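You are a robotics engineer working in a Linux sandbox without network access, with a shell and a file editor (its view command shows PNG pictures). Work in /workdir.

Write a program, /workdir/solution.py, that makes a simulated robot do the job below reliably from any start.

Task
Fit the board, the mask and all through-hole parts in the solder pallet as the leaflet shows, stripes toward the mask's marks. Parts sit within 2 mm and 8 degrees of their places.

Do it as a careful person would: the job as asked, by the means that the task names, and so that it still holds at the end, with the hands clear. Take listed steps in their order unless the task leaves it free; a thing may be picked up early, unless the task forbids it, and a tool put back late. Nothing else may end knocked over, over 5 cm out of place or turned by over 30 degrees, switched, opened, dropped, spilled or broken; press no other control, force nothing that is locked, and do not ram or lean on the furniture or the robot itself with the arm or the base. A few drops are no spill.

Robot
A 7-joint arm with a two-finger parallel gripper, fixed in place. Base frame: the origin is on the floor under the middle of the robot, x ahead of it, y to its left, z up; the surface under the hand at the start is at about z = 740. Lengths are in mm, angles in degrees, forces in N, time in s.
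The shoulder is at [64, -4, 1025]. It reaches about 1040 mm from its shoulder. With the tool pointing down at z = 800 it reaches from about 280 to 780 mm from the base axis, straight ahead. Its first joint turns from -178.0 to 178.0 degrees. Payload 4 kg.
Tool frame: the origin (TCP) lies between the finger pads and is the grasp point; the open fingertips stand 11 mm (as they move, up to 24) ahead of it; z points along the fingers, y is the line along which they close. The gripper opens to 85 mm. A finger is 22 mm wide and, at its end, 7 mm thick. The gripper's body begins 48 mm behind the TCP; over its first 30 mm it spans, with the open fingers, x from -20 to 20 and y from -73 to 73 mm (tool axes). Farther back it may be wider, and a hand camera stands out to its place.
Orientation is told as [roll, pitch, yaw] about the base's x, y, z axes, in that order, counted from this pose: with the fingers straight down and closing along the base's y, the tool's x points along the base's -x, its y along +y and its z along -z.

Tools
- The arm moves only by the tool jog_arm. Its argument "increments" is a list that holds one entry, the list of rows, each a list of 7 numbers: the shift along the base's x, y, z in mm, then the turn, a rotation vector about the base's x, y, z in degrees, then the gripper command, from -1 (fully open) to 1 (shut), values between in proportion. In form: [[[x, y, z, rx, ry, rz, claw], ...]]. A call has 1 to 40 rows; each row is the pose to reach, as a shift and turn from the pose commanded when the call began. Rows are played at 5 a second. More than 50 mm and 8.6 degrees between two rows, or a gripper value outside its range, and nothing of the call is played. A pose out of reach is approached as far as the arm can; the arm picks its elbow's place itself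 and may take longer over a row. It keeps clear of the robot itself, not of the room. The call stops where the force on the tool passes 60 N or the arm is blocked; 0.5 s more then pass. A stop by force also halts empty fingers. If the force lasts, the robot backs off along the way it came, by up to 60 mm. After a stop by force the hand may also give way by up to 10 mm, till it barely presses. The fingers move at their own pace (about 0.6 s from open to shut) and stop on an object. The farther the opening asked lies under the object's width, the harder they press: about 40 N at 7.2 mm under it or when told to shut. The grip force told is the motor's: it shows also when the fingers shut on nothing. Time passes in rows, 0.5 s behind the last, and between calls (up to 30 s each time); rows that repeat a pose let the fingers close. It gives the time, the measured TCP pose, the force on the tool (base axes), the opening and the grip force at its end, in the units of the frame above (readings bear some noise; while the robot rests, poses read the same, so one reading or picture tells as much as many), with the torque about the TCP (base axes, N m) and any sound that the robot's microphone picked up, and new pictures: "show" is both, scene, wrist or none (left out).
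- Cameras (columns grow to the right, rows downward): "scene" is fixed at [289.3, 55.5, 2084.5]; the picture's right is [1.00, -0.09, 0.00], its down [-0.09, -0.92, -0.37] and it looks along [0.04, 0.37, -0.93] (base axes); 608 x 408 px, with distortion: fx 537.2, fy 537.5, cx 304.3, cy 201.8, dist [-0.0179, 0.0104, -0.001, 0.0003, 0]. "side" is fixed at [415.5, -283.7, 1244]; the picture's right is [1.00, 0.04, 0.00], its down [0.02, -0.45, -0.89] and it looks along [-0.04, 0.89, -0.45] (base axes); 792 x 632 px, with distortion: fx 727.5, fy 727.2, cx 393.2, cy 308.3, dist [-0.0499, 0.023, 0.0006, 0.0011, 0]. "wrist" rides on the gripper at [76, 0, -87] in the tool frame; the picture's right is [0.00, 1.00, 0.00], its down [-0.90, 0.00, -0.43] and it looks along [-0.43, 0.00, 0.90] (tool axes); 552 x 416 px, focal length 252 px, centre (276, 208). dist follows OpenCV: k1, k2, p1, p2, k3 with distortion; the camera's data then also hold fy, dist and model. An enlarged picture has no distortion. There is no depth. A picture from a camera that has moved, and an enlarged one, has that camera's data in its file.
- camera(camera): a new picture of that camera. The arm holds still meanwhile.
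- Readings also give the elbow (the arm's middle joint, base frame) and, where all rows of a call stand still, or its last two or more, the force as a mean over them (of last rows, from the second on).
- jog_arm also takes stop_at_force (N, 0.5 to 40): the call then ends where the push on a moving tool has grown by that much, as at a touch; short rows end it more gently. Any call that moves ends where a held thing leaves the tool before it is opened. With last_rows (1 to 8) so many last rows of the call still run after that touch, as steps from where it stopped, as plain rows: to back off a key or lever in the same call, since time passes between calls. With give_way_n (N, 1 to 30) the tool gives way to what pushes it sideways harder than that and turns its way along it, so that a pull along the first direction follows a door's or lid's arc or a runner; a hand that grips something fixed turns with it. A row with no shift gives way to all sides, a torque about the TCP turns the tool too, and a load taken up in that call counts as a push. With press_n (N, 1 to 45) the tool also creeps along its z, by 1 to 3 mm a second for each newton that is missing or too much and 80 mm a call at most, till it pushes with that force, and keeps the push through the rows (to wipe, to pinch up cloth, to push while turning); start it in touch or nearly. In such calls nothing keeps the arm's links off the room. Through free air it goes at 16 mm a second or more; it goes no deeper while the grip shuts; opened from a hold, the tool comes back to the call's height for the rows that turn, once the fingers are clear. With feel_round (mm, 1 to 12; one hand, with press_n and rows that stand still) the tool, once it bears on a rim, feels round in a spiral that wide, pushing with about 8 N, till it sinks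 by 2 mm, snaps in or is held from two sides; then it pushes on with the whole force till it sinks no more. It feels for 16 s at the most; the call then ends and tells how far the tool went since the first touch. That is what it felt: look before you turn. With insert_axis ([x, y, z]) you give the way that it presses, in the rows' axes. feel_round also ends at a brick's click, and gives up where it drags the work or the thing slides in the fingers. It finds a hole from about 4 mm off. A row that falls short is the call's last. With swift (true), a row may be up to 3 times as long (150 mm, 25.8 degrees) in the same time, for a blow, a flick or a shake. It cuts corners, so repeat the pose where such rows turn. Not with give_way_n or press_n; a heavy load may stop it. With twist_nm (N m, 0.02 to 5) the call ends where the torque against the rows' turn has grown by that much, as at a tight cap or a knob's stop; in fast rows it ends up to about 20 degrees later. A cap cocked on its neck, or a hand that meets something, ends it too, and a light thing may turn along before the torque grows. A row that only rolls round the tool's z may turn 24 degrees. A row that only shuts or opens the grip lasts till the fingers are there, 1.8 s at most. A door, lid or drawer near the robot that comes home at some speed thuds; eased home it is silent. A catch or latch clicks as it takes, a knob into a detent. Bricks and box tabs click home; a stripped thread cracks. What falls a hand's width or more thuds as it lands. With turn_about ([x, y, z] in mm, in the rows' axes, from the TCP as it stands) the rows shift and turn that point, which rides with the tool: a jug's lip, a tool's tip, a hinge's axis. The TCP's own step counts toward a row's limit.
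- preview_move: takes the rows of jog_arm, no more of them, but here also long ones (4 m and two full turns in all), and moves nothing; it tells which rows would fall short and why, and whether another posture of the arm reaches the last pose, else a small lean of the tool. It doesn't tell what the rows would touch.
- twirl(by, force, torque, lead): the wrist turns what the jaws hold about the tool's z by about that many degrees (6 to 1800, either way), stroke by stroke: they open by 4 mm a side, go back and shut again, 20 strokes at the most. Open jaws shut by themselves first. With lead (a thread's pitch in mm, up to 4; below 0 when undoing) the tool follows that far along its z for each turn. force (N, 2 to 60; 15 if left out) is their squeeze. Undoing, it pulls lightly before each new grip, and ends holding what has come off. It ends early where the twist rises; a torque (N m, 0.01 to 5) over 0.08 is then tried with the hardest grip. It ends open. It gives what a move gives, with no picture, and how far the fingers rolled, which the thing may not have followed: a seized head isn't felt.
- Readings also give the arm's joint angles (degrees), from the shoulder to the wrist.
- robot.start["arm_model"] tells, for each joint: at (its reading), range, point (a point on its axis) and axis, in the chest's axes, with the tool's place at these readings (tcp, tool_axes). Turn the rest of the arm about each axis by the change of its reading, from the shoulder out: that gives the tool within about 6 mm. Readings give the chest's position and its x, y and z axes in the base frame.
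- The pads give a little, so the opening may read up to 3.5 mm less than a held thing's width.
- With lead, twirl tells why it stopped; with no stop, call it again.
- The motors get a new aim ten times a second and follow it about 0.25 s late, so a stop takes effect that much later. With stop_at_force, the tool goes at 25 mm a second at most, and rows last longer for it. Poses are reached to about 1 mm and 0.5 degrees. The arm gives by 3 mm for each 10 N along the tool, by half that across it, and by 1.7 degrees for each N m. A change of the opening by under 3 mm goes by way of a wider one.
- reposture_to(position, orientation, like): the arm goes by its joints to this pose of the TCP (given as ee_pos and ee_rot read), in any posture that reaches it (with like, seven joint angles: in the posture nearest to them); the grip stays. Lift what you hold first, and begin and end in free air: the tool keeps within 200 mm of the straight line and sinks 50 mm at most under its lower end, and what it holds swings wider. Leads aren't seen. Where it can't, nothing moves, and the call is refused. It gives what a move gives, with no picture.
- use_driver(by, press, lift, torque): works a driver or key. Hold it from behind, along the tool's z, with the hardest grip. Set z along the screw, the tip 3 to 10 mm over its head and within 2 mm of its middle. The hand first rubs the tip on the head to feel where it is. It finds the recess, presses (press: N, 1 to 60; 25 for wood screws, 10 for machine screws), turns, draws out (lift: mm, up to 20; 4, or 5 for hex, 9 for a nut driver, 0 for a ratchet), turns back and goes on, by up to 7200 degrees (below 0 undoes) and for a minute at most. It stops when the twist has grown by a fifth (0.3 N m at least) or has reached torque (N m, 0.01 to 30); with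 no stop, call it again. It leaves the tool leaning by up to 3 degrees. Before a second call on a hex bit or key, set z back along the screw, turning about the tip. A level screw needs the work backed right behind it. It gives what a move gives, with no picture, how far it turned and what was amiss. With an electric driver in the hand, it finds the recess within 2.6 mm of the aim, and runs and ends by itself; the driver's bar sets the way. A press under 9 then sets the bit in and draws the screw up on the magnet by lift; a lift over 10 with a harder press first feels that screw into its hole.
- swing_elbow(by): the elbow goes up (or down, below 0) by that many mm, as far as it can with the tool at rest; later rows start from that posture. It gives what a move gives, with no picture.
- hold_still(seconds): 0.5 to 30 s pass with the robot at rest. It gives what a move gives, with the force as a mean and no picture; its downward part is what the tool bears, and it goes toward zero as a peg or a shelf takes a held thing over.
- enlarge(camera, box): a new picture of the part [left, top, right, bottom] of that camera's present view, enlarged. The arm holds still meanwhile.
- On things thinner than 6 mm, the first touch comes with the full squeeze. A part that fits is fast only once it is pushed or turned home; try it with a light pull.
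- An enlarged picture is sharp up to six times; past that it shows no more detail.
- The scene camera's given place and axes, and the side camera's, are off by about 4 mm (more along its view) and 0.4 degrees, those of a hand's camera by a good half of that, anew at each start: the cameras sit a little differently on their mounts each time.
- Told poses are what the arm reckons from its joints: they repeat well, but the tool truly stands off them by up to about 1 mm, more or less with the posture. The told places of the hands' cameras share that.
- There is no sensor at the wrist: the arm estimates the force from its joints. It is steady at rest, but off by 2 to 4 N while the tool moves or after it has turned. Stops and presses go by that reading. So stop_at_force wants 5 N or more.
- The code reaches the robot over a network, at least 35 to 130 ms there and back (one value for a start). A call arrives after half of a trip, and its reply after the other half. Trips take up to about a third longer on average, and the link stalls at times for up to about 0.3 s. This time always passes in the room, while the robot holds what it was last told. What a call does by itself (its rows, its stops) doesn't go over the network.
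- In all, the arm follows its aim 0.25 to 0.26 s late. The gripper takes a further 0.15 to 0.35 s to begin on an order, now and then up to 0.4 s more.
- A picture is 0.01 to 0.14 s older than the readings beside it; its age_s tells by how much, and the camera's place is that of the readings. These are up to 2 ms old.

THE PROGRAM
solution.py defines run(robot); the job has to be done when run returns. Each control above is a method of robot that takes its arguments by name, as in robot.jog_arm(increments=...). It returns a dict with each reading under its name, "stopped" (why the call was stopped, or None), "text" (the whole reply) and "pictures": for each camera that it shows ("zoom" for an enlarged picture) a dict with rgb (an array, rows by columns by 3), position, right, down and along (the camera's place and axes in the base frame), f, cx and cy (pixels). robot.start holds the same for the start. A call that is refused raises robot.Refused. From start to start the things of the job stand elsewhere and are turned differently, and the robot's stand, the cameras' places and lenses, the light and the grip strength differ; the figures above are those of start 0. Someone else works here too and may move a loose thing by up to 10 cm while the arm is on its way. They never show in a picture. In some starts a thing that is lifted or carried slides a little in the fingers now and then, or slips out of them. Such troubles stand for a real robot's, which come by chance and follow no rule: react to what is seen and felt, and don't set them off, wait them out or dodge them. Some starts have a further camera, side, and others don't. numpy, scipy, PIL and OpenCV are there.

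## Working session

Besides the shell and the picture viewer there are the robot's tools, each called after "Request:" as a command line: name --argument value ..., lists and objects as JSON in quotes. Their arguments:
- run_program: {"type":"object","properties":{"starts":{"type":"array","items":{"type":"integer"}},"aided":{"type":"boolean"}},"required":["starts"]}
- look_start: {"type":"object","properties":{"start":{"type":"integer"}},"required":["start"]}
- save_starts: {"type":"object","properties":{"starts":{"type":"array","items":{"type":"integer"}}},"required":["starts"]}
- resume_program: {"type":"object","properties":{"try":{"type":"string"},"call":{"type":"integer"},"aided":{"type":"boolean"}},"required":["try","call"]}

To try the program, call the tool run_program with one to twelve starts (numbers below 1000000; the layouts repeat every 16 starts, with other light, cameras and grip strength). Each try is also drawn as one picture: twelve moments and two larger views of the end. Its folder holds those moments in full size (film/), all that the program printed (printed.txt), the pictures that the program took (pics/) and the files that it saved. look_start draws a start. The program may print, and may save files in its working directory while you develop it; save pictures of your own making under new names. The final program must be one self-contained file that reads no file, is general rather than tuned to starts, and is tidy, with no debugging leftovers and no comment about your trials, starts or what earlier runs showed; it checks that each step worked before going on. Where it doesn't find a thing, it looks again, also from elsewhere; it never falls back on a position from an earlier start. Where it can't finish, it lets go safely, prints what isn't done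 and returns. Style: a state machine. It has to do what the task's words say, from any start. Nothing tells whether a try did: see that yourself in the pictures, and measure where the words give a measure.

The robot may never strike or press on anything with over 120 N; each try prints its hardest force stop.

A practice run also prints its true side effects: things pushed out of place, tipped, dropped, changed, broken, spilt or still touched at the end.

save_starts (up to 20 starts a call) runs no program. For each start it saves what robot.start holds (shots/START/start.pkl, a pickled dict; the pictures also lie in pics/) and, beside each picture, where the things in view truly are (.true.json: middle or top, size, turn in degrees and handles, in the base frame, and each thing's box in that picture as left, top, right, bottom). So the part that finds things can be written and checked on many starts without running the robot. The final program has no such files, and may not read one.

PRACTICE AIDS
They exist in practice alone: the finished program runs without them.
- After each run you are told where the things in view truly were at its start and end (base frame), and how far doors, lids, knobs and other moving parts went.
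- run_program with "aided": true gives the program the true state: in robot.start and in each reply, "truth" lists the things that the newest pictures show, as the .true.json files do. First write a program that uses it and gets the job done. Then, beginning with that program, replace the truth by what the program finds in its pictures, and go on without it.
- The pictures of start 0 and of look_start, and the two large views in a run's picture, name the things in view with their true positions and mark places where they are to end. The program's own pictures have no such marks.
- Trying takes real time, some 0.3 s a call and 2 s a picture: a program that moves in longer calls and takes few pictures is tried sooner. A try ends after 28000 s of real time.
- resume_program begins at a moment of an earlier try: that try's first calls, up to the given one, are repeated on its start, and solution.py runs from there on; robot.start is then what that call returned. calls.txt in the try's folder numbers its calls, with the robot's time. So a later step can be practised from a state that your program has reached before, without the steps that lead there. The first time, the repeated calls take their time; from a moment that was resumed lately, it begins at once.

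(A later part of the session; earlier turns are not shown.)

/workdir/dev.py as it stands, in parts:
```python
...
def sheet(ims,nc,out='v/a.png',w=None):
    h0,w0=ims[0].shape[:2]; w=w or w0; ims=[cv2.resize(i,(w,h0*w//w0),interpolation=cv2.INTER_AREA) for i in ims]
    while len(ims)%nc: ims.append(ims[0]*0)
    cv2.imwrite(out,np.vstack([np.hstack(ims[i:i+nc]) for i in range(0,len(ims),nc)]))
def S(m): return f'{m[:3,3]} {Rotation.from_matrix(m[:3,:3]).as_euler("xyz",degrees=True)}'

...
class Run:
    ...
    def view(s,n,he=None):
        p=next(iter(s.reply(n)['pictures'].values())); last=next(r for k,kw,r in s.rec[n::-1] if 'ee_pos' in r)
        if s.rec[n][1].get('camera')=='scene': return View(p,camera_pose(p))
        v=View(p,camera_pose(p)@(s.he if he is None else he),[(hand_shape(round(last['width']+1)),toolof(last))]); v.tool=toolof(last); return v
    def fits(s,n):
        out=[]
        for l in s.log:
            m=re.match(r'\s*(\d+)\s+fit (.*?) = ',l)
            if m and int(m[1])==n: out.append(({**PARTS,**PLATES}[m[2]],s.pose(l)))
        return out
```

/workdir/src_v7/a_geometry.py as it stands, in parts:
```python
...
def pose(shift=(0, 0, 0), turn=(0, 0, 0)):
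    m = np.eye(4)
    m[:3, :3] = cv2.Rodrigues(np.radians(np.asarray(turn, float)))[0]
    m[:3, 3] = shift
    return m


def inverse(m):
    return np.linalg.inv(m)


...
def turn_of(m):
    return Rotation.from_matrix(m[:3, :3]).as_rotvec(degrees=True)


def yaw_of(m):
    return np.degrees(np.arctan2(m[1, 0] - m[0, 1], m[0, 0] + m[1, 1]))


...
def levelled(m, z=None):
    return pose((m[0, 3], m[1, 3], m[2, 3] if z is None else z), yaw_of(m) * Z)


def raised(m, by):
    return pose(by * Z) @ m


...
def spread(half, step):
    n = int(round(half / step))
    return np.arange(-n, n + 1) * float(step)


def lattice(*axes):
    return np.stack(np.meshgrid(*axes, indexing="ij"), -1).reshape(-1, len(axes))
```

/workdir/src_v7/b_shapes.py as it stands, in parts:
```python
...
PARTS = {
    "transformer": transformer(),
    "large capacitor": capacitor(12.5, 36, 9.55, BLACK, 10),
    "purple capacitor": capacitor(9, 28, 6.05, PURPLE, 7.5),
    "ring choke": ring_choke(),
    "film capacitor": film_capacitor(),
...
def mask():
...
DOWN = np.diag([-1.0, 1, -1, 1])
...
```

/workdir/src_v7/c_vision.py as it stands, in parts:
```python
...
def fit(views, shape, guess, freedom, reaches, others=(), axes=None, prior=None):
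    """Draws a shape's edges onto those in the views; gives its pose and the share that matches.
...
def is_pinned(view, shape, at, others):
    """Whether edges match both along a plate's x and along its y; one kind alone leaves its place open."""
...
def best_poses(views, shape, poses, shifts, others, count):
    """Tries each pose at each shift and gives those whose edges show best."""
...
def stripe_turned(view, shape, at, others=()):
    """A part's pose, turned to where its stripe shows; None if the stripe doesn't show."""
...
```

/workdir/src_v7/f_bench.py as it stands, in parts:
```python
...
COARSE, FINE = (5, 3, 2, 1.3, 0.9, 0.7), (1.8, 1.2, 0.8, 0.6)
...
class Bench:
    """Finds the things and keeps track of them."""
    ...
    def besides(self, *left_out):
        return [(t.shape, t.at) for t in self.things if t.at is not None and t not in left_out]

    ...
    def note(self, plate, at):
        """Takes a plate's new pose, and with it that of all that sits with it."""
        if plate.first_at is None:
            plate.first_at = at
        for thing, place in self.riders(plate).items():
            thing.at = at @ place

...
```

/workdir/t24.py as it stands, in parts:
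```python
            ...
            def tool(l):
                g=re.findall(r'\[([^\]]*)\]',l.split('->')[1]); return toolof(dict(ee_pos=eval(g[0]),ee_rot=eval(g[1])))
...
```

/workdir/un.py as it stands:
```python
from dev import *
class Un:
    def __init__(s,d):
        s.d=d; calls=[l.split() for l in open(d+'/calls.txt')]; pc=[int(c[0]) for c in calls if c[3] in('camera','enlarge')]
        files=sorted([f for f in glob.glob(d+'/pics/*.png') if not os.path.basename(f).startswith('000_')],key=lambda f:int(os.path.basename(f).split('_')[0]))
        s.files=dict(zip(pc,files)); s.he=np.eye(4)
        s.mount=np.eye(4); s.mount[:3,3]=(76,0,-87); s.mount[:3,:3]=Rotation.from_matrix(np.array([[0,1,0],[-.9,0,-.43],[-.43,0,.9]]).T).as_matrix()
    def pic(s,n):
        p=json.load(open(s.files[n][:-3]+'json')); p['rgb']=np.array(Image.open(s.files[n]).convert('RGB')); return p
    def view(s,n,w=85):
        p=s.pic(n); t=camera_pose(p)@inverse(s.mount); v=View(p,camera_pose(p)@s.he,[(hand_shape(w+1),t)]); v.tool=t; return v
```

```bash
cd /workdir && cat > t_anch.py <<'E'
from dev import *
r=Run('33.60808')
class A: pass
b=Bench(A()); b.calibrated=True
for t in b.things:
    if t is not b.tray: t.fitted=True; t.in_tray=False
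m=r.fits(360)[0][1]; b.note(b.mask,levelled(m))
for n in [n for n in r.files if 355<=n<=470]:
    v=r.view(n); last=next(x for k,kw,x in r.rec[n::-1] if 'ee_pos' in x)
    at,sh=fit([v],b.mask.shape,b.mask.at,(3,3,3,.1,.1,.1),COARSE[1:],b.besides(b.mask))
    print(n,(at-b.mask.at)[:3,3],turn_of(at@inverse(b.mask.at)),round(sh,2),is_pinned(v,b.mask.shape,at,b.besides(b.mask)),np.round(last['joint angles']))
E
python3 t_anch.py; cat src/d_arm.py
```

```text
355 [0.32 0.08 0.94] [0.01 0.03 0.01] 0.98 True [ 72.  41. -11.  82.  34.  51. -34.]
356 [0.45 0.1  0.67] [0.04 0.07 0.02] 0.96 True [ 72.  41. -11.  82.  34.  51. -34.]
357 [0.45 0.11 0.67] [0.04 0.07 0.02] 0.96 True [ 72.  41. -11.  82.  34.  51. -34.]
359 [-0.03  0.02 -0.19] [-0.03 -0.01  0.  ] 0.97 True [ 34.  46. -36.  82.  11.  46.   2.]
360 [-0.04  0.05 -0.56] [-0.04 -0.01  0.02] 0.97 True [ 34.  46. -36.  82.  11.  46.   2.]
361 [-0.02  0.04 -0.49] [-0.03 -0.01  0.02] 0.97 True [ 34.  46. -36.  82.  11.  46.   2.]
363 [1.47 0.19 1.12] [ 0.01  0.01 -0.01] 0.93 True [ 84.  52.   6.  79.  44.  50. -50.]
365 [ 0.05  0.39 -0.16] [-0.   -0.01 -0.  ] 0.95 True [ 54.  59. -18.  45.  16.  78.  -7.]
367 [-0.61  0.88 -1.25] [-0.01 -0.02  0.05] 0.97 True [ 17.  60. -43.  77.  -1.  42.  22.]
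369 [1.55 0.62 1.24] [ 0.    0.   -0.02] 0.93 True [ 56.  41.  -6.  95.  12.  20. -10.]
371 [ 1.9  -0.08  1.2 ] [ 0.03  0.01 -0.01] 0.95 True [100.  51.  28.  87.  25.  40. -40.]
373 [0.83 0.13 0.13] [-0.01 -0.02 -0.05] 0.97 True [62. 57.  1. 47. -0. 81.  0.]
375 [ 0.3  -0.08 -1.66] [-0.02 -0.01  0.  ] 0.96 True [ 23.  53. -28.  86. -24.  40.  40.]
377 [2.   0.08 1.08] [ 0.01 -0.01 -0.05] 0.94 True [65. 39.  5. 95. -8. 26.  7.]
379 [2.21 0.05 1.77] [ 0.03 -0.   -0.02] 0.97 True [105.  54.  41.  89.   8.  37. -28.]
381 [ 1.37 -0.12  0.25] [-0.   -0.01 -0.05] 0.98 True [ 64.  57.  14.  49. -12.  80.   6.]
383 [ 0.95 -0.21 -1.51] [-0.03  0.01 -0.03] 0.95 True [ 29.  50. -12.  88. -42.  45.  54.]
385 [ 2.57 -0.34  1.1 ] [-0.    0.   -0.06] 0.97 True [ 69.  38.  16.  98. -23.  27.  20.]
387 [1.96 0.02 2.13] [ 0.04  0.03 -0.08] 0.94 True [122.  58.  52.  90.  -8.  37. -15.]
391 [ 0.17 -0.22 -0.09] [ 0.    0.01 -0.02] 0.94 True [67. 57. -9. 49.  8. 80. -4.]
393 [-0.4  -0.14 -1.49] [-0.02 -0.01  0.  ] 1.0 True [ 27.  55. -37.  87. -12.  37.  32.]
395 [ 1.25 -0.1   0.77] [ 0.01  0.02 -0.04] 0.96 True [69. 38. -2. 97.  2. 25. -2.]
397 [ 1.48 -0.05  1.49] [ 0.04  0.05 -0.04] 0.97 True [111.  52.  35.  92.  18.  36. -36.]
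399 [ 0.74 -0.29  0.17] [-0.01 -0.02 -0.07] 0.93 True [69. 61.  7. 40. -6. 89.  3.]
401 [ 0.44 -0.47 -1.61] [-0.05 -0.03 -0.02] 0.99 True [ 31.  50. -20.  90. -34.  41.  50.]
403 [ 1.9  -0.33  0.76] [ 0.    0.01 -0.08] 0.99 True [ 74.  37.  11. 100. -17.  25.  15.]
405 [2.11 0.05 1.96] [ 0.03  0.03 -0.05] 0.95 True [116.  56.  49.  94.  -3.  34. -20.]
409 [ 0.06 -0.4  -0.26] [-0.02 -0.01 -0.01] 0.95 True [ 57.  60. -18.  44.  15.  87.  -7.]
411 [-0.48  0.   -1.41] [-0.02 -0.01  0.04] 0.96 True [ 14.  57. -45.  92.  -2.  34.  25.]
415 [ 2.04 -0.09  1.06] [-0.   -0.   -0.07] 0.98 True [ 70.  36.  11. 102. -18.  23.  16.]
417 [ 2.5  -0.02  2.39] [ 0.03 -0.01 -0.04] 0.97 True [109.  57.  50.  89.  -5.  37. -18.]
421 [ 0.42 -0.04 -0.27] [ 0.   -0.01 -0.  ] 0.97 True [ 52.  58. -20.  48.  17.  81.  -8.]
423 [-0.57  0.53 -1.52] [-0.01  0.01  0.03] 0.95 True [ 11.  58. -45.  87.   0.  37.  22.]
427 [ 2.43 -0.06  1.01] [-0.   -0.   -0.05] 0.98 True [ 66.  38.  11.  97. -17.  26.  15.]
430 [ 1.91 -0.21  1.34] [ 0.01 -0.01 -0.02] 0.95 True [  76.   62.   46.   56.  -42.   73. -110.]
435 [0.25 0.64 0.16] [-0.   -0.    0.01] 0.97 True [ 50.  59. -22.  55.  21.  66.  10.]
437 [0.45 0.43 0.15] [-0.   -0.    0.01] 1.0 False [ 50.  62. -22.  57.  22.  63.  11.]
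441 [0.39 0.42 0.02] [-0.01 -0.05  0.  ] 0.92 True [ 50.  60. -24.  50.  22.  73.  12.]
442 [ 0.37  0.53 -0.05] [-0. -0.  0.] 0.81 True [ 50.  60. -24.  50.  22.  73.  12.]
443 [ 0.31  0.49 -0.34] [-0.03 -0.05  0.01] 0.91 True [ 50.  60. -24.  50.  22.  73.  12.]
450 [ 0.33  0.57 -0.08] [-0.02 -0.05  0.02] 0.97 True [ 50.  61. -24.  51.  22.  71.  13.]
451 [ 0.19  0.49 -0.38] [-0.02 -0.04  0.02] 0.95 True [ 50.  61. -24.  51.  22.  71.  13.]
452 [ 0.21  0.62 -0.1 ] [-0.01 -0.    0.02] 0.96 True [ 50.  61. -24.  51.  22.  71.  13.]
454 [ 1.33 -0.07  0.83] [ 0.03  0.05 -0.03] 0.96 True [106.  50.  22.  88.  32.  42. -47.]
456 [ 0.51 -0.35 -0.16] [ 0.    0.01 -0.03] 0.93 True [68. 57. -6. 49.  5. 79. -2.]
458 [-0.35 -0.11 -1.46] [-0.03 -0.01  0.  ] 0.99 True [ 28.  54. -34.  87. -16.  38.  35.]
460 [ 1.41 -0.18  0.9 ] [ 0.01  0.01 -0.04] 0.97 True [71. 38.  1. 97. -2. 25.  1.]
462 [ 1.19 -0.16  1.  ] [ 0.04  0.04 -0.03] 0.86 True [120.  46.  34.  82.  17.  54. -34.]
464 [0.48 0.44 1.09] [ 0.   -0.01 -0.1 ] 0.92 True [ 74.  52.  13.  41. -10.  88.   4.]
466 [ 0.73 -0.46 -0.6 ] [-0.03 -0.04 -0.06] 0.91 True [ 36.  43.  -6.  81. -39.  61.  50.]
468 [ 2.08 -0.27  1.94] [ 0.    0.03 -0.07] 0.92 True [ 80.  21.  13. 114. -20.  16.  20.]
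470 [2.55 0.09 2.37] [-0.   -0.    0.01] 0.97 True [ 98.  50.  53.  84.  -1.  52. -20.]


# ---------------------------------------------------------------- the arm

SHOULDER = np.array([60.0, 0, 1025])
UPPER_ARM, FOREARM, WRIST = 421.0, 314.0, 310.0


class Slipped(Exception):
    """The held thing has left the fingers."""


class Blocked(Exception):
    """The arm did not get where it was sent."""


def wrist_from_shoulder(tool):
    return tool[:3, 3] - WRIST * tool[:3, 2] - SHOULDER


def stretch(tool):
    return norm(wrist_from_shoulder(tool))


def wrist_turn(tool):
    """Roughly the last joint's angle; it is 0 with the camera on the side away from the robot."""
    return wrapped(yaw_of(tool @ DOWN) - bearing(wrist_from_shoulder(tool)) + 180)


def wrist_bend(tool):
    """How far the tool is bent down from the forearm's line; near 0 the wrist may flip over."""
    wrist, span = wrist_from_shoulder(tool), stretch(tool)
    fold = np.arccos(np.clip((span ** 2 + FOREARM ** 2 - UPPER_ARM ** 2) / (2 * span * FOREARM), -1, 1))
    dip = np.arctan2(-tool[2, 2], tool[:3, 2] @ heading(bearing(wrist)))
    return np.degrees(dip - fold + np.arcsin(wrist[2] / span))


def tool_pose(place, twist, lean):
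    return pose(place, lean) @ pose(turn=twist * Z) @ DOWN


def twist_and_lean(tool):
    twist = yaw_of(tool @ DOWN)
    return twist, turn_of(tool @ DOWN @ pose(turn=-twist * Z))


class Arm:
    """Moves the tool to poses in the base frame, works the fingers and takes pictures.

    load is the shape of what the fingers hold, if anything, and held its pose in the tool frame.
    """

    def __init__(self, robot):
        self.robot = robot
        self.read(robot.start)
        self.aim, self.free_moves = self.tool, 1
        self.opening = OPEN
        self.load = self.held = None
        self.struck = False
        self.lens = robot.start["pictures"]["wrist"]
        self.mount = inverse(self.tool) @ camera_pose(self.lens)
        self.mount_error = np.eye(4)

    def read(self, reply):
        turn = Rotation.from_euler("xyz", reply["ee_rot"], degrees=True).as_rotvec(degrees=True)
        self.tool = pose(reply["ee_pos"], turn) @ DOWN
        self.width, self.force = reply["width"], np.array(reply["force"], float)
        self.joints = reply["joint angles"]
        self.twisted = abs(self.joints[4]) > 100 or abs(self.joints[2]) > 80

    def play(self, poses, guard=None):
        """Sends the tool through the poses; tells whether that went without a stop."""
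        options = {"stop_at_force": guard} if guard else {}
        claw = np.clip(1 - 2 * self.opening / OPEN, -1, 1)
        for first in range(0, len(poses), 22):
            batch = poses[first:first + 22]
            rows = [np.r_[(p - self.aim)[:3, 3], turn_of(p @ inverse(self.aim)), claw].tolist() for p in batch]
            reply = self.robot.jog_arm(increments=[rows], **options)
            self.read(reply)
            self.aim = batch[-1]
            distance, angle = apart(self.aim, self.tool)
            self.struck = bool(reply["stopped"])
            stopped = self.struck or distance > 7 or angle > 3
            if stopped:
                self.aim, self.free_moves = self.tool, 0
            if self.load and self.width < 4:
                raise Slipped
            if stopped:
                return False
        return True

    def settle(self):
        """Draws the reckoned aim toward the reading; the two agree on average in free air."""
        self.free_moves = min(self.free_moves + 1, 5)
        self.aim = between(self.aim, self.tool, 1 / self.free_moves)

    def slide(self, target, step=20, guard=None):
        """Goes straight to the pose; tells whether that went without a stop."""
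        distance, angle = apart(self.aim, target)
        n = int(max(distance / step, angle / 6)) + 1
        return self.play([between(self.aim, target, min(i / n, 1)) for i in range(1, n + 3)], guard)

    def lower(self, target, step=5, guard=14):
        """Goes straight to the pose until something resists; tells whether it got there."""
        idle = self.force
        for _ in range(3):
            if self.slide(target, step, guard):
                return True
            if norm(self.force - idle) > guard / 2:
                break
        return False

    def feel_in(self):
        """Presses lightly downward and feels round until the held thing sinks."""
        self.read(self.robot.jog_arm(increments=[[[0, 0, 0, 0, 0, 0, 1]] * 2],
                                     press_n=10, feel_round=2.5, insert_axis=[0, 0, -1]))
        self.aim, self.free_moves = self.tool, 0

    def cleared(self, tool):
        """The pose, raised as far as hand and load need to pass over everything on the bench."""
        return raised(tool, max(0, CLEAR - self.lowest(tool)))

    def lowest(self, tool):
        """The height of the lowest point of hand and load at this pose."""
        heights = [apply(tool, hand_skin(20))[:, 2].min()]
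        if self.load:
            heights.append(apply(tool @ self.held, self.load.skin(8))[:, 2].min())
        return min(heights)

    def hover(self, tool):
        """The cleared pose from which the open fingers come in squarely to this one."""
        up = Z - tool[:3, 1] * tool[2, 1]
        return pose(up / up[2] * (self.cleared(tool) - tool)[2, 3]) @ tool

    def travel(self, target):
        """Goes up, across and down to the pose; where the joints don't follow, in another posture."""
        for attempt in range(3):
            distance, angle = apart(self.cleared(self.aim), self.cleared(target))
            near = distance < 115 and angle < 25
            if abs(self.joints[2]) > 45 and not near:
                self.raise_elbow()
            if attempt == 2 or self.twisted and not near:
                self.unwind()
            if attempt == 2:
                self.reposture(raised(self.cleared(target), 80))
            if self.play(self.route(target, near or attempt == 2)):
                return self.settle()
            if self.struck:
                break
        raise Blocked

    def route(self, target, near):
        """The poses on the way; unless the target is near, the hand turns the way that the last joint allows."""
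        start, end = self.cleared(self.aim), self.cleared(target)
        (twist, lean), (last_twist, last_lean) = twist_and_lean(start), twist_and_lean(end)
        sweep = wrapped(bearing(wrist_from_shoulder(end)) - bearing(wrist_from_shoulder(start)))
        turn = 0 if near else wrist_turn(end) - self.joints[6] + sweep
        turn += wrapped(last_twist - twist - turn)
        step = 30 if self.load else 45
        n = int(1.5 * max(apart(start, end)[0] / step, np.hypot(turn, norm(last_lean - lean)) / 7.5)) + 1
        poses = self.plumb(self.aim, start)
        for part in np.arange(1, n + 1) / n:
            part = part * part * (3 - 2 * part)
            place = (start + part * (end - start))[:3, 3]
            poses.append(self.cleared(tool_pose(place, twist + part * turn, lean + part * (last_lean - lean))))
        return poses + self.plumb(end, target) + [target] * 3

    @staticmethod
    def plumb(a, b):
        n = int(np.ceil(apart(a, b)[0] / 15))
        return [between(a, b, (i + 1) / n) for i in range(n)]

    def withdraw(self):
        """Lifts the empty hand over everything; the fingers then open wide with the next move."""
        if apart(self.cleared(self.aim), self.aim)[0] > 3:
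            self.slide(self.cleared(self.aim), 8)
        self.opening = OPEN

    def raise_elbow(self):
        self.slide(raised(self.cleared(self.aim), 10), 8)
        self.read(self.robot.swing_elbow(by=250))
        self.aim, self.free_moves = self.tool, 1

    def unwind(self):
        """Rises and takes the arm back to its usual posture, with the elbow up."""
        direction = bearing(self.tool[:3, 3] - SHOULDER)
        usual = tool_pose(SHOULDER + 420 * heading(direction), direction - 180, (0, 0, 0))
        self.slide(self.cleared(self.aim), 8)
        self.slide(pose((usual - self.aim)[:3, 3] * (0.2, 0.2, 0.5)) @ self.aim)
        if not self.reposture(usual):
            self.raise_elbow()
            self.play(self.route(usual, False))
            self.reposture(usual)

    def reposture(self, tool):
        """Goes to the pose by the joints; tells whether the arm found a way."""
        like = [bearing(wrist_from_shoulder(tool)), 20, 0, 90, 0, wrist_bend(tool), wrist_turn(tool)]
        angles = Rotation.from_matrix((tool @ DOWN)[:3, :3]).as_euler("xyz", degrees=True)
        try:
            self.read(self.robot.reposture_to(position=tool[:3, 3].tolist(), orientation=angles.tolist(),
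                                              like=np.array(like).tolist()))
        except self.robot.Refused:
            return False
        self.aim, self.free_moves = self.tool, 1
        return True

    def park(self, direction):
        """Draws the hand back from the bench; its camera then looks over the bench."""
        self.travel(tool_pose(470 * heading(direction) + (BENCH_HEIGHT + 260) * Z, direction - 50, (0, 0, 0)))

    def set_fingers(self, opening):
        self.opening, self.load = opening, None
        self.play([self.aim] * 4)

    def hold(self, shape, at):
        self.load, self.held = shape, inverse(self.tool) @ at

    def tool_for(self, at):
        """The tool pose that brings the load to this pose."""
        return at @ inverse(self.held)

    def screens(self):
        """What stands before the wrist camera: the hand, then its load."""
        hand = hand_shape(round(self.width + 1)), self.tool
        return [hand, (self.load, self.tool @ self.held)] if self.load else [hand]

    def vantage(self, point, distance, swing=0, lean=20, sideways=0):
        """A pose from which the wrist camera sees the point, leaning outward as suits the arm."""
        out = bearing(point - SHOULDER)
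        sight = apply(self.mount, distance * unit(np.array([0, -0.26, 1])))
        for angle in sorted(range(-30, 75, 5), key=lambda angle: abs(angle - lean)):
            tool = tool_pose(point, out - 180 + swing, angle * heading(out - 90) + sideways * heading(out))
            tool = self.cleared(tool @ pose(-sight))
            if stretch(tool) < 695 and wrist_bend(tool) > 15:
                break
        return tool

    def look(self, point=None, zoom=3):
        """The wrist camera's view, enlarged around the point if one is given."""
        if point is None:
            picture = self.robot.camera(camera="wrist")["pictures"]["wrist"]
        else:
            seen = apply(inverse(self.tool @ self.mount), point)
            size = np.array(self.lens["rgb"].shape[1::-1])
            half = size / zoom / 2
            middle = (self.lens["cx"], self.lens["cy"]) + self.lens["f"] * seen[:2] / seen[2]
            middle = np.clip(middle, half, size - half)
            box = np.r_[middle - half, middle + half].round().astype(int).tolist()
            picture = self.robot.enlarge(camera="wrist", box=box)["pictures"]["zoom"]
        return View(picture, camera_pose(picture) @ self.mount_error, self.screens())

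    def overview(self):
        rows, columns = self.robot.start["pictures"]["scene"]["rgb"].shape[:2]
        picture = self.robot.enlarge(camera="scene", box=[0, 0, columns, rows])["pictures"]["zoom"]
        return View(picture, camera_pose(picture))
```

```bash
cd /workdir && ls -t | head -50 | tr '\n' ' '; echo; grep -n "prior" src/*.py; grep -c "identify" runs/*/log.txt | awk -F: '$2>0' | sed 's/runs.//;s/.log.txt//' | tr '\n' ' '; nproc; cat ed.py; sed -n 1,22p src/a_geometry.py
```

```text
t_anch.py solution.py runs v lastv.py src_v7 final_v7.py t39.py e33.py t38.py t37.py t36.py src e32.py t35.py t34.py e31.py t33.py t32.py t31.py t30.py un.py src_v6 final_v6.py t25.py cs.py final_v5.py src_v5 t24.py rp2.py t23.py e1.py src_v4 moved.py t22.py src_v3 t20.py t21.py t19.py st.py t18.py set.pkl t13.py mkset.py t16.py t16.out t17.py src_v2 jn.py t15.py 
src/c_vision.py:156:def fit(views, shape, guess, freedom, reaches, others=(), axes=None, prior=None):
src/c_vision.py:159:    freedom holds the likely errors of the prior (the guess, if none is given): three shifts of
src/c_vision.py:163:    prior = guess if prior is None else prior
src/c_vision.py:186:        strain = np.r_[middle - apply(prior, shape.middle), turn_of(at @ inverse(prior))]
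014_start13:5 014_start3:70 014_start4:5 014_start7:5 015_start10:9 015_start13:121 015_start4:128 015_start7:70 015_start9:41 016_start0:36 016_start12:52 016_start14:53 016_start5:70 016_start8:43 017_start101:4 017_start11:4 017_start2:1 018_start115:4 018_start121:5 020_start113:9 020_start115:7 020_start121:13 020_start130:10 020_start140:10 021_start113:10 021_start151:8 021_start170:7 021_start173:5 028_start21611:1 029_start23212:4 030_start40207:4 030_start40613:11 030_start40706:1 030_start40810:3 030_start41135:7 033_start60808:16 2
import glob
def F(f): return glob.glob(f'/workdir/src/{f}_*.py')[0]
def sub(f,a,b):
    f=F(f); s=open(f).read(); assert s.count(a)==1,(f,a,s.count(a)); open(f,'w').write(s.replace(a,b))
def cut(f,a,b,new):
    f=F(f); s=open(f).read(); assert s.count(a)==1,(f,a,s.count(a)); i=s.index(a); j=s.index(b,i+1) if b else len(s); open(f,'w').write(s[:i]+new+s[j:])
"""Fits the power board, its placing mask and the through-hole parts in the solder pallet.

Things are found by fitting models of their edges and colours to the pictures. The state machine
at the end (Job) takes each thing through approach, grasp, carry, align, insert, release and verify.

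Lengths are in mm and angles in degrees. A pose is a 4 x 4 matrix. A thing's own frame has its
origin in the middle of its underside, x along its length and z up.
"""
from collections import Counter
from copy import copy
from dataclasses import dataclass
from functools import lru_cache
from itertools import product

import cv2
import numpy as np
from scipy.optimize import least_squares
from scipy.spatial.transform import Rotation

# ---------------------------------------------------------------- poses

X, Y, Z = np.eye(3)
```

```bash
cd /workdir && cat mkset.py; echo ----; cat t16.py; echo ----; cat t37.py; echo ---; cat t38.py; echo ---; cat t39.py; head -30 t16.out | cut -c1-170; ls -la set.pkl; df -h . | tail -1
```

```text
from t11 import *
from idn import truth_near
NAME={id(v):k for k,v in {**PARTS,**PLATES}.items()}
out=pickle.load(open('set.pkl','rb')) if os.path.exists('set.pkl') else []
for k in sys.argv[1:]:
    r=Run(k); seen=[]
    for l in r.log:
        m=re.search(r'== \w+ (\d+) ',l)
        if m: step=int(m[1])
        m=re.match(r'\s*(\d+)\s+find_pose (.*?) = .*\], (.*), (.*)\)',l)
        if not m: continue
        if os.environ.get('PL') and m[2] in PARTS: continue
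        n=int(m[1]); old=r.pose(l); sh,me=float(m[3]),float(m[4])
        b,t=world(r,n,step); calls=[c for c in r.files if n-14<c<=n and (r.rec[c][0]=='enlarge' or not t.is_part)][-4:]
        views=[r.view(c) for c in calls]
        if len(views)<3: print('skip',k,n,len(views)); continue
        ds=[v.camera[:3,:3]@unit(np.r_[(v.limits/2-v.centre)/v.focal,1]) for v in views]
        for j in range(len(views)-1):
            A=[np.eye(3)-np.outer(d,d) for d in ds[j:]]; place=np.linalg.solve(sum(A),sum(a@v.eye for a,v in zip(A,views[j:])))
            if not t.is_part or max(norm(a@(place-v.eye)) for a,v in zip(A,views[j:]))<4: break
        calls=calls[j:]
        if not t.is_part: place=np.r_[old[:2,3]+(20,-20),742]
        tr=truth_near(r,n,t.name,place)
        if tr and norm((place-tr['centre'])[:2])>(28 if t.is_part else 60): tr=None
        if tr and any(s is t.shape and norm((apply(a,s.middle)-tr['centre'])[:2])<6 for s,a in b.besides(t)): tr=None
        key=(step,tuple(np.round((np.array(tr['centre']) if tr else place)/15)))
        if key in seen and not (tr and sh<.55 and seen.count(key)<2): continue
        seen.append(key)
        out.append(dict(k=k,n=n,name=t.name,place=place,old=old,sh=sh,me=me,tr=tr,others=[(NAME[id(s)],a) for s,a in b.besides(t)],
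            views=[(dict(next(iter(r.rec[c][2]['pictures'].values())),file=r.files[c]),r.view(c).camera,r.view(c).tool) for c in calls]))
pickle.dump(out,open('set.pkl','wb'))
print(len(out),Counter((s['name'],bool(s['tr']),s['sh']>.55) for s in out))
----
import os; os.environ['OMP_NUM_THREADS']=os.environ['OPENBLAS_NUM_THREADS']='1'
from dev import *
from multiprocessing import Pool
cv2.setNumThreads(0)
SET=pickle.load(open('set.pkl','rb')); SH={**PARTS,**PLATES}
def load(s): return [View(dict(p,rgb=np.array(Image.open(p['file']).convert('RGB'))),c,[(hand_shape(86),T)]) for p,c,T in s['views']],SH[s['name']],[(SH[n],a) for n,a in s['others']]
def one(i):
    s=SET[i]; views,shape,others=load(s); t0=time.time()
    at,sh,me=find_pose(views,shape,s['place'],others,[]); tr=s['tr']; c=apply(at,shape.middle-1.9*Z if s['name'] in PARTS else 14*Z)
    d=np.degrees(np.arccos(np.clip(at[:3,2]@s['old'][:3,2],-1,1)))
    print(i,s['k'],s['n'],s['name'][:6],f"{sh:.2f} {me:.2f} (was {s['sh']:.2f} {s['me']:.2f} d{d:.0f}) tilt {tilt_of(at):.0f}",*((f"| {tr['tilt']}",(c-tr['centre']).round().astype(int)) if tr else ()),f'{time.time()-t0:.0f}s',flush=True)
    return cv2.resize(draw(views[1],[(shape,at)],others,label=str(i)),(290,218),interpolation=cv2.INTER_AREA)
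if __name__=='__main__':
    ids=[i for i,s in enumerate(SET) if eval(sys.argv[1],dict(s,i=i))]; print(len(ids),flush=True)
    sheet(Pool(2).map(one,ids,1),4)
----
from dev import *
out=pickle.load(open('/tmp/insp.pkl','rb'))
data=[]
for name,ns,M in out:
    r=Run(name); data.append((M,[r.view(n) for n in ns]))
def variant(rad,ys,tilt=()):
    s=ring_choke(); hub=19.2*Z; o=heading(np.arange(-40,221,10))[:,[0,2,1]]
    for y in ys: s.add_edges(hub+10*o+y*Y,Y,o,5,rad,0)
    for t in tilt:
        c,n=np.cos(np.radians(t)),np.sin(np.radians(t))
        s.add_edges(hub+10*o,c*Y-n*o,c*o+n*Y,5*c,rad,0)
    return s
for label,s in (('old',variant(4.8,())),('5pts',variant(4.8,(-2,-1,0,1,2))),('arc',variant(4.8,(),range(-60,61,15))),('arc5.2',variant(5.2,(),range(-60,61,15))),('arc5.2d',variant(5.2,(),range(-60,61,10)))):
    zs=[];z2=[];shs=[]
    for M,vs in data:
        b=Bench(None)
        for t in b.things: t.fitted=t is not b.tray
        b.note(b.mask,M); c=b.parts[6]; c.shape=s
        at,sh=fit(vs,s,c.at,(0.1,0.1,3,.5,.5,3),FINE,b.besides(c)); zs.append((at-c.at)[2,3]); shs.append(sh); z2.append(b.shown_seated(c,vs))
    print(label,np.round([np.mean(zs),np.std(zs),min(zs),max(zs),np.mean(shs)],2),sum(z2),len(z2))
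# other parts
for i in range(15):
    ok=0
    for M,vs in data[-16:]:
        b=Bench(None)
        for t in b.things: t.fitted=t is not b.tray
        b.note(b.mask,M); ok+=b.shown_seated(b.parts[i],vs)
    print(i,ok,end='; ')
---
from dev import *
def variant(rad,tilt=()):
    s=ring_choke(); hub=19.2*Z; o=heading(np.arange(-40,221,10))[:,[0,2,1]]
    for t in tilt:
        c,n=np.cos(np.radians(t)),np.sin(np.radians(t))
        s.add_edges(hub+10*o,c*Y-n*o,c*o+n*Y,5*c,rad,0)
    return s
old,new=variant(4.8),variant(4.8,range(-60,61,15))
from collections import defaultdict
res=defaultdict(list)
for d in sorted(glob.glob('runs/030*')):
    m=re.search(r'(\d+)_start(\d+)',d); r=Run(f'{int(m[1])}.{m[2]}'); st=''
    for i,l in enumerate(r.log):
        if ' == ' in l: st=l.split('==')[1].split()[0]
        if 'confirm ring choke = True' in l or 'in_hand ring choke' in l:
            n=int(l.split()[0]); at=r.pose(l) if 'in_hand' in l else r.fits(n)[0][1]; v=r.view(n)
            fr=(1,1,3,4,.1,.5) if 'in_hand' in l else (3,3,.1,.1,.1,4)
            a,sa=fit([v],old,at,fr,FINE); b,sb=fit([v],new,at,fr,FINE)
            res[st].append((sa,sb,*apart(a,b),(b-a)[2,3]))
for k,v in res.items(): print(k,len(v),np.mean(v,0),np.min(v,0),np.max(v,0))
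for name,ns,M in pickle.load(open('/tmp/insp.pkl','rb'))[-16:]:
    r=Run(name); vs=[r.view(n) for n in ns]; b=Bench(None)
    for t in b.things: t.fitted=t is not b.tray
    b.note(b.mask,M); c=b.parts[0]
    if not b.shown_seated(c,vs):
        o=b.besides(c); print(name,[(round(float((at-c.at)[2,3]),1),round(float(sh),2),round(float(edges_explained(vs,c.shape,at,sh,o)),2)) for at,sh in (fit(vs,c.shape,s,(0.1,0.1,3,.5,.5,3),FINE,o) for s in (c.at,raised(c.at,PIN)))],[stripe_turned(v,c.shape,c.at,o) is c.at for v in vs])
---
from dev import *
from multiprocessing import Pool
cases=[]; sums=[]
for d in sorted(glob.glob('runs/0[123]*')):
    if not os.path.exists(d+'/rec.pkl'): continue
    m=re.search(r'(\d+)_start(\d+)',d); L=open(d+'/log.txt').read().split('\n')
    for i,l in enumerate(L):
        if 'find_pose' in l and '= (' in l:
            g=re.search(r'\], ([-\d.]+), ([-\d.]+)\)',l)
            if g and int(m[1])>=17 and .85<float(g[1])+float(g[2])<1.05: print(d[5:],re.sub(' +',' ',l)[:100])
        if 'find_pose ring choke' in l and int(m[1])==30 and m[2] in('40207','41135'):
            cases.append((f'{int(m[1])}.{m[2]}',int(l.split()[0]),l,[x for x in L[:i] if 'fit mask' in x][-1]))
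def one(c):
    name,n,l,ml=c; r=Run(name); ns=[k for k in range(n-9,n+1) if r.rec[k][0]=='enlarge'][-4:]; vs=[r.view(k) for k in ns]; was=r.pose(l); b=Bench(None)
    for t in b.things[:3]+b.parts[:6]: t.fitted=True
    b.note(b.mask,r.pose(ml)); ch=b.parts[6]
    at,sh,me=find_pose(vs,ch.shape,apply(was,ch.shape.middle)+(3,-3,2),b.besides(ch),[])
    return name,n,l[l.rindex('],'):],np.round([sh,me,*apart(at,was)],2)
for x in Pool(2).map(one,cases): print(*x)
172
2 14.3 144 large  0.29 -0.54 (was 0.98 -0.01 d176) tilt 78 17s
0 14.3 98 transf 0.83 1.10 (was 0.83 0.26 d0) tilt 16 | 16 [ 0 -1  0] 26s
3 14.3 163 large  0.82 1.12 (was 0.82 0.36 d0) tilt 90 | 90 [-1 -1 -1] 17s
4 14.3 186 large  0.88 0.74 (was 0.87 0.15 d0) tilt 90 | 90 [-1 -1  0] 16s
5 14.3 215 large  0.82 0.67 (was 0.82 0.09 d0) tilt 0 | 0 [-1 -1  1] 20s
6 14.3 247 large  0.82 0.68 (was 0.83 0.10 d0) tilt 0 | 0 [-1 -1  1] 26s
7 14.3 266 large  0.79 1.09 (was 0.82 0.40 d0) tilt 90 | 90 [-1 -1 -1] 28s
9 14.3 335 large  0.88 0.99 (was 0.88 0.29 d0) tilt 91 | 90 [-1  0 -1] 29s
10 14.3 380 large  0.84 0.79 (was 0.88 0.20 d0) tilt 91 | 90 [0 0 0] 28s
11 14.3 404 large  0.86 0.83 (was 0.90 0.24 d0) tilt 90 | 90 [-1 -1  0] 23s
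12 14.3 432 large  0.88 0.73 (was 0.88 0.10 d0) tilt 0 | 0 [-1  0  1] 18s
13 14.3 469 purple 0.86 0.61 (was 0.85 0.05 d0) tilt 1 | 0 [-1  0  0] 16s
14 14.3 504 purple 0.38 -0.32 (was 0.55 0.02 d177) tilt 86 16s
15 14.3 523 purple 0.78 1.03 (was 0.78 0.37 d0) tilt 90 | 90 [ 0 -1  0] 17s
16 14.3 542 purple 0.37 -0.16 (was 0.87 0.25 d28) tilt 151 16s
17 14.3 569 purple 0.87 0.72 (was 0.90 0.17 d2) tilt 89 | 90 [-1 -1  0] 21s
18 14.3 597 purple 0.87 0.65 (was 0.86 0.04 d0) tilt 19 | 19 [-1 -1  0] 26s
20 14.3 652 ring c 0.67 0.75 (was 0.42 0.28 d99) tilt 92 | 92 [-1 -1  0] 38s
21 14.3 660 ring c 0.44 -0.16 (was 0.49 0.02 d54) tilt 31 30s
23 14.3 814 film c 0.51 -0.25 (was 0.61 -0.10 d88) tilt 9 21s
22 14.3 679 ring c 0.73 0.80 (was 0.47 0.29 d92) tilt 92 | 92 [-1 -1  0] 27s
24 14.3 833 film c 0.86 0.67 (was 0.86 0.14 d0) tilt 66 | 66 [-1 -1  0] 22s
26 14.3 887 film c 0.85 1.01 (was 0.94 0.21 d179) tilt 179 | 180 [ 0 -1  1] 23s
27 14.3 928 relay 0.46 0.22 (was 0.96 0.15 d1) tilt 1 23s
29 14.3 983 relay 0.82 0.91 (was 0.82 0.20 d0) tilt 1 | 0 [-1 -1  0] 24s
30 14.3 1018 relay 0.92 0.89 (was 0.92 0.15 d0) tilt 0 | 0 [-1 -1  1] 24s
32 14.3 1089 screw  0.91 1.03 (was 0.84 0.13 d1) tilt 90 | 90 [-1  0  1] 25s
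33 14.3 1112 screw  0.83 0.97 (was 0.66 0.14 d9) tilt 89 | 90 [0 0 1] 25s
34 14.3 1142 screw  0.74 0.85 (was 0.63 0.09 d176) tilt 3 | 0 [-1 -1  0] 26s
-rw-r--r-- 1 agent agent 1624734 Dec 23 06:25 set.pkl
/dev/vda        252G  9.6G   72G  12% /
```

```bash
cd /workdir && cat > t40.py <<'E'
from un import *
u=Un('runs/032_start60202')
ims=[cv2.resize(cv2.imread(u.files[n]),None,fx=1.5,fy=1.5,interpolation=cv2.INTER_CUBIC) for n in (117,122)]
sheet(ims,2)
E
python3 t40.py; ls -la /tmp/insp.pkl; cat t36.py | head -30; grep -n "def capacitor\|def can" -A28 src/b_shapes.py
```

```text
-rw-r--r-- 1 agent agent 5936 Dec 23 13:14 /tmp/insp.pkl
from dev import *
out=[]
for d in [d for d in sorted(glob.glob('runs/0[123]*')) if os.path.exists(d+'/rec.pkl')][-45:]:
    m=re.search(r'(\d+)_start(\d+)',d)
    try: r=Run(f'{int(m[1])}.{m[2]}')
    except Exception: continue
    i=[k for k,l in enumerate(r.log) if '== INSPECT' in l]
    if not i or 'All is fitted' not in open(d+'/printed.txt').read(): continue
    L=r.log[i[0]:]; k=next((k for k,l in enumerate(L) if 'fit transformer' in l),None)
    if k is None: continue
    n=int(L[k].split()[0]); M=r.pose([l for l in L[:k] if 'fit mask' in l][-1])
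    if r.rec[n-4][0]!='enlarge': continue
    out.append((f'{int(m[1])}.{m[2]}',[n-4,n],M))
pickle.dump(out,open('/tmp/insp.pkl','wb'))
ims=[]; zs=[]
for name,ns,M in out:
    r=Run(name); b=Bench(None)
    for t in b.things: t.fitted=t is not b.tray
    b.note(b.mask,M); c=b.parts[6]; vs=[r.view(n) for n in ns]
    at,sh=fit(vs,c.shape,c.at,(0.1,0.1,3,.5,.5,3),FINE,b.besides(c)); zs.append(round(float((at-c.at)[2,3]),1))
    if name in('30.40613','30.40706','30.40001'):
        for v in vs:
            u,w=(v.project(c.middle)*5).astype(int); f=lambda im: cv2.copyMakeBorder(im,250,250,250,250,0)[w:w+500,u:u+500]
            ims.append(f(draw(v,[(c.shape,c.at)],b.besides(c),5)))
print(zs); sheet(ims,3,w=480)
204:def capacitor(radius, height, lid, colour, pitch):
205-    shape = Shape((2 * radius, 2 * radius, height), colour, 1.2)
206-    shape.round, shape.lid = True, lid
207-    shape.handle = (shape.middle, shape.size / 2, True)
208-    shape.solids.append(shape.handle)
209-    shape.plan += [(0, 0, 2 * radius, 2 * radius, True, colour), (0, 0, 2 * lid, 2 * lid, True, METAL)]
210-    shape.circle(0, 0, height - 1.6, radius - 1.6, 45, 45, 1.6, 0)
211-    shape.circle(0, 0, 1.6, radius - 1.6, -45, 45, 1.6, 0)
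212-    shape.circle(0, 0, 3.6, radius, 0, crease=0.2)
213-    shape.circle(0, 0, height + 0.1, lid)
214-    for out in (X, Y, -X, -Y):
215-        shape.line(4 * Z, (height - 2) * Z, out, 45, radius, 0)
216-    for angle in range(0, 360, 20):
217-        out, shade = heading(angle), WHITE if abs(angle - 180) < 30 else colour
218-        shape.add_spots(radius * out + np.linspace(2.5, height - 2.5, 11)[:, None] * Z, out, shade)
219-        shape.add_spots([0.8 * radius * out, 0.45 * radius * out], -Z, colour)
220-        shape.add_spots([(lid + 1.2) * out + height * Z], Z, shade)
221-        shape.add_spots([0.7 * lid * heading(angle + 7) + height * Z], Z, METAL)
222-    return shape.pinned([(-pitch / 2, 0), (pitch / 2, 0)])
223-
224-
225-def ring_choke():
226-    shape = Shape((30, 18, 33.5), COPPER, 1.2)
227-    shape.block(0, 0, 0, (29.7, 17.8, 8.8), BLACK, 0.8)
228-    hub = 19.2 * Z
229-    out = heading(np.arange(-40, 221, 10))[:, [0, 2, 1]]
230-    bare = (abs(out[:, 0]) < 0.3)[:, None]
231-    for side, (ways, radius) in product((Y, -Y), ((out[bare[:, 0]], 3.8), (out[~bare[:, 0]], 4.8))):
232-        shape.add_edges(hub + 10 * ways, np.cross(Y, ways), unit(ways + side), 45, radius, 0)
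```

View /workdir/v/a.png

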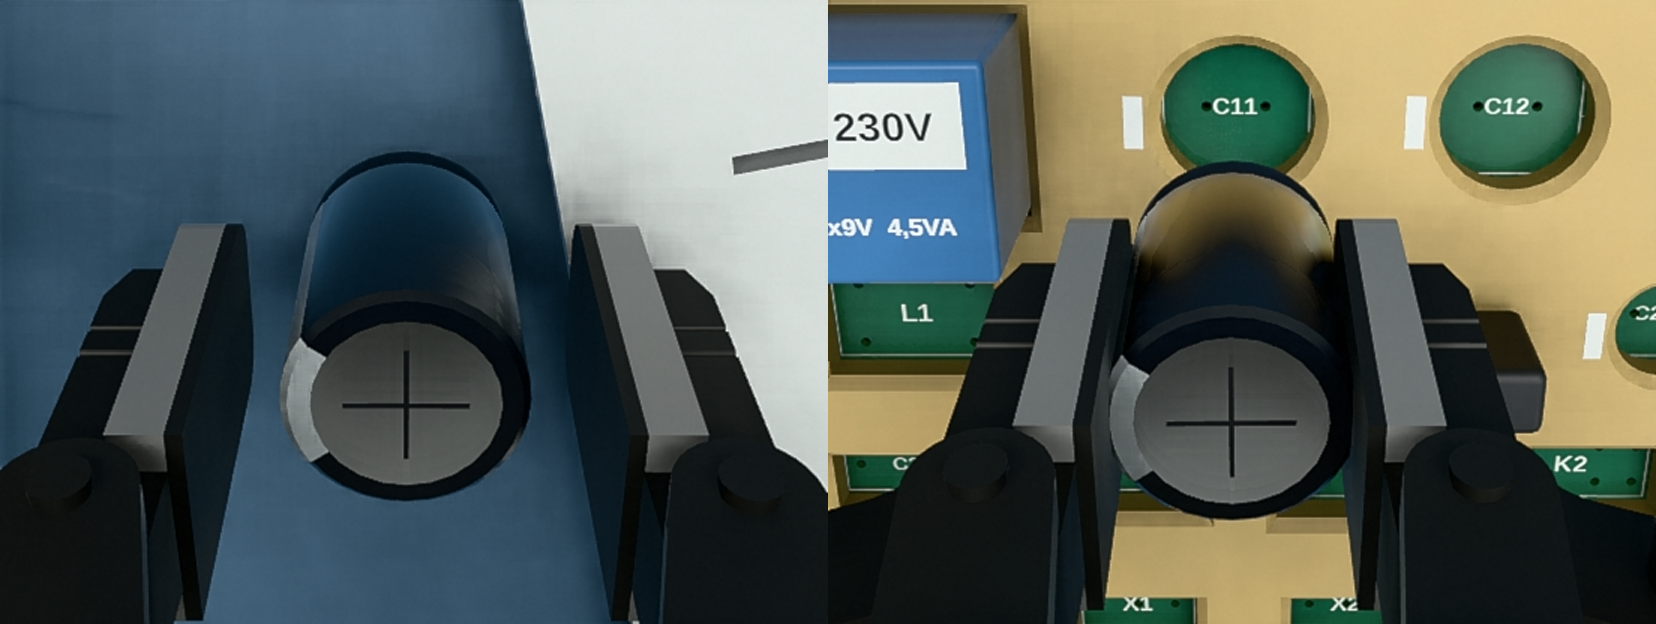

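```bash
cd /workdir && cat > t40.py <<'E'
from un import *
u=Un('runs/032_start60202'); s=PARTS['large capacitor']
for n in (115,117,122):
    v=u.view(n,38 if n<120 else 24); p=u.pic(n); print(n,p['cx'],p['cy'],S(v.tool@DOWN))
    best=[]
    g=pose(v.tool[:3,3]-(30 if n>115 else 75)*Z,-45*Z)
    for at in best_poses([v],s,[raised(g,k) for k in range(-16,17,2)],lattice(spread(8,.5),spread(8,.5),[0]),(),5):
        best.append(fit([v],s,at,(3,3,3,1,1,.1),FINE))
    at,sh=max(best,key=lambda r:r[1]); print('   ',S(at),round(sh,2),'in tool',(inverse(v.tool)@at)[:3,3],'stripe',yaw_of(stripe_turned(v,s,at)))
    if n==122:
        for k in range(-6,7): r=stripe_turned(v,s,raised(at,k)); print(k,None if r is None else round(yaw_of(r)),end='; ')
E
python3 t40.py; echo; cat runs/03[013]_*/log.txt | grep "in_hand" | grep -v "board\|mask" | sed 's/.*slid \[//;s/\].*//' | awk '{printf "%d\n", ($3>0?$3+0.5:$3-0.5)}' | sort -n | uniq -c
```

```text
115 273.0 176.6 [404.82 432.8  821.22] [   0.24    4.91 -129.53]
    [405.61 434.61 739.92] [ -0.12   0.23 -45.  ] 0.99 in tool [-5.06 -0.87 81.16] stripe -39.94460302824743
117 279.0 71.8 [405.82 432.71 776.52] [   0.24    4.91 -129.53]
    [405.94 434.52 739.56] [  0.07  -0.17 -45.  ] 0.92 in tool [-1.7  -1.21 36.95] stripe -39.91372248850673
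122 276.0 71.8 [311.99 643.24 836.91] [  -0.09    5.16 -135.39]
    [312.09 644.91 802.28] [  0.29   0.21 -45.  ] 0.91 in tool [-1.87 -1.07 34.61] stripe -45.08051233584281
-6 87; -5 43; -4 44; -3 44; -2 -45; -1 -45; 0 -45; 1 -45; 2 -45; 3 45; 4 45; 5 41; 6 21; 
    386 0
      7 1
      5 2
      3 3
      1 4
      1 6
```

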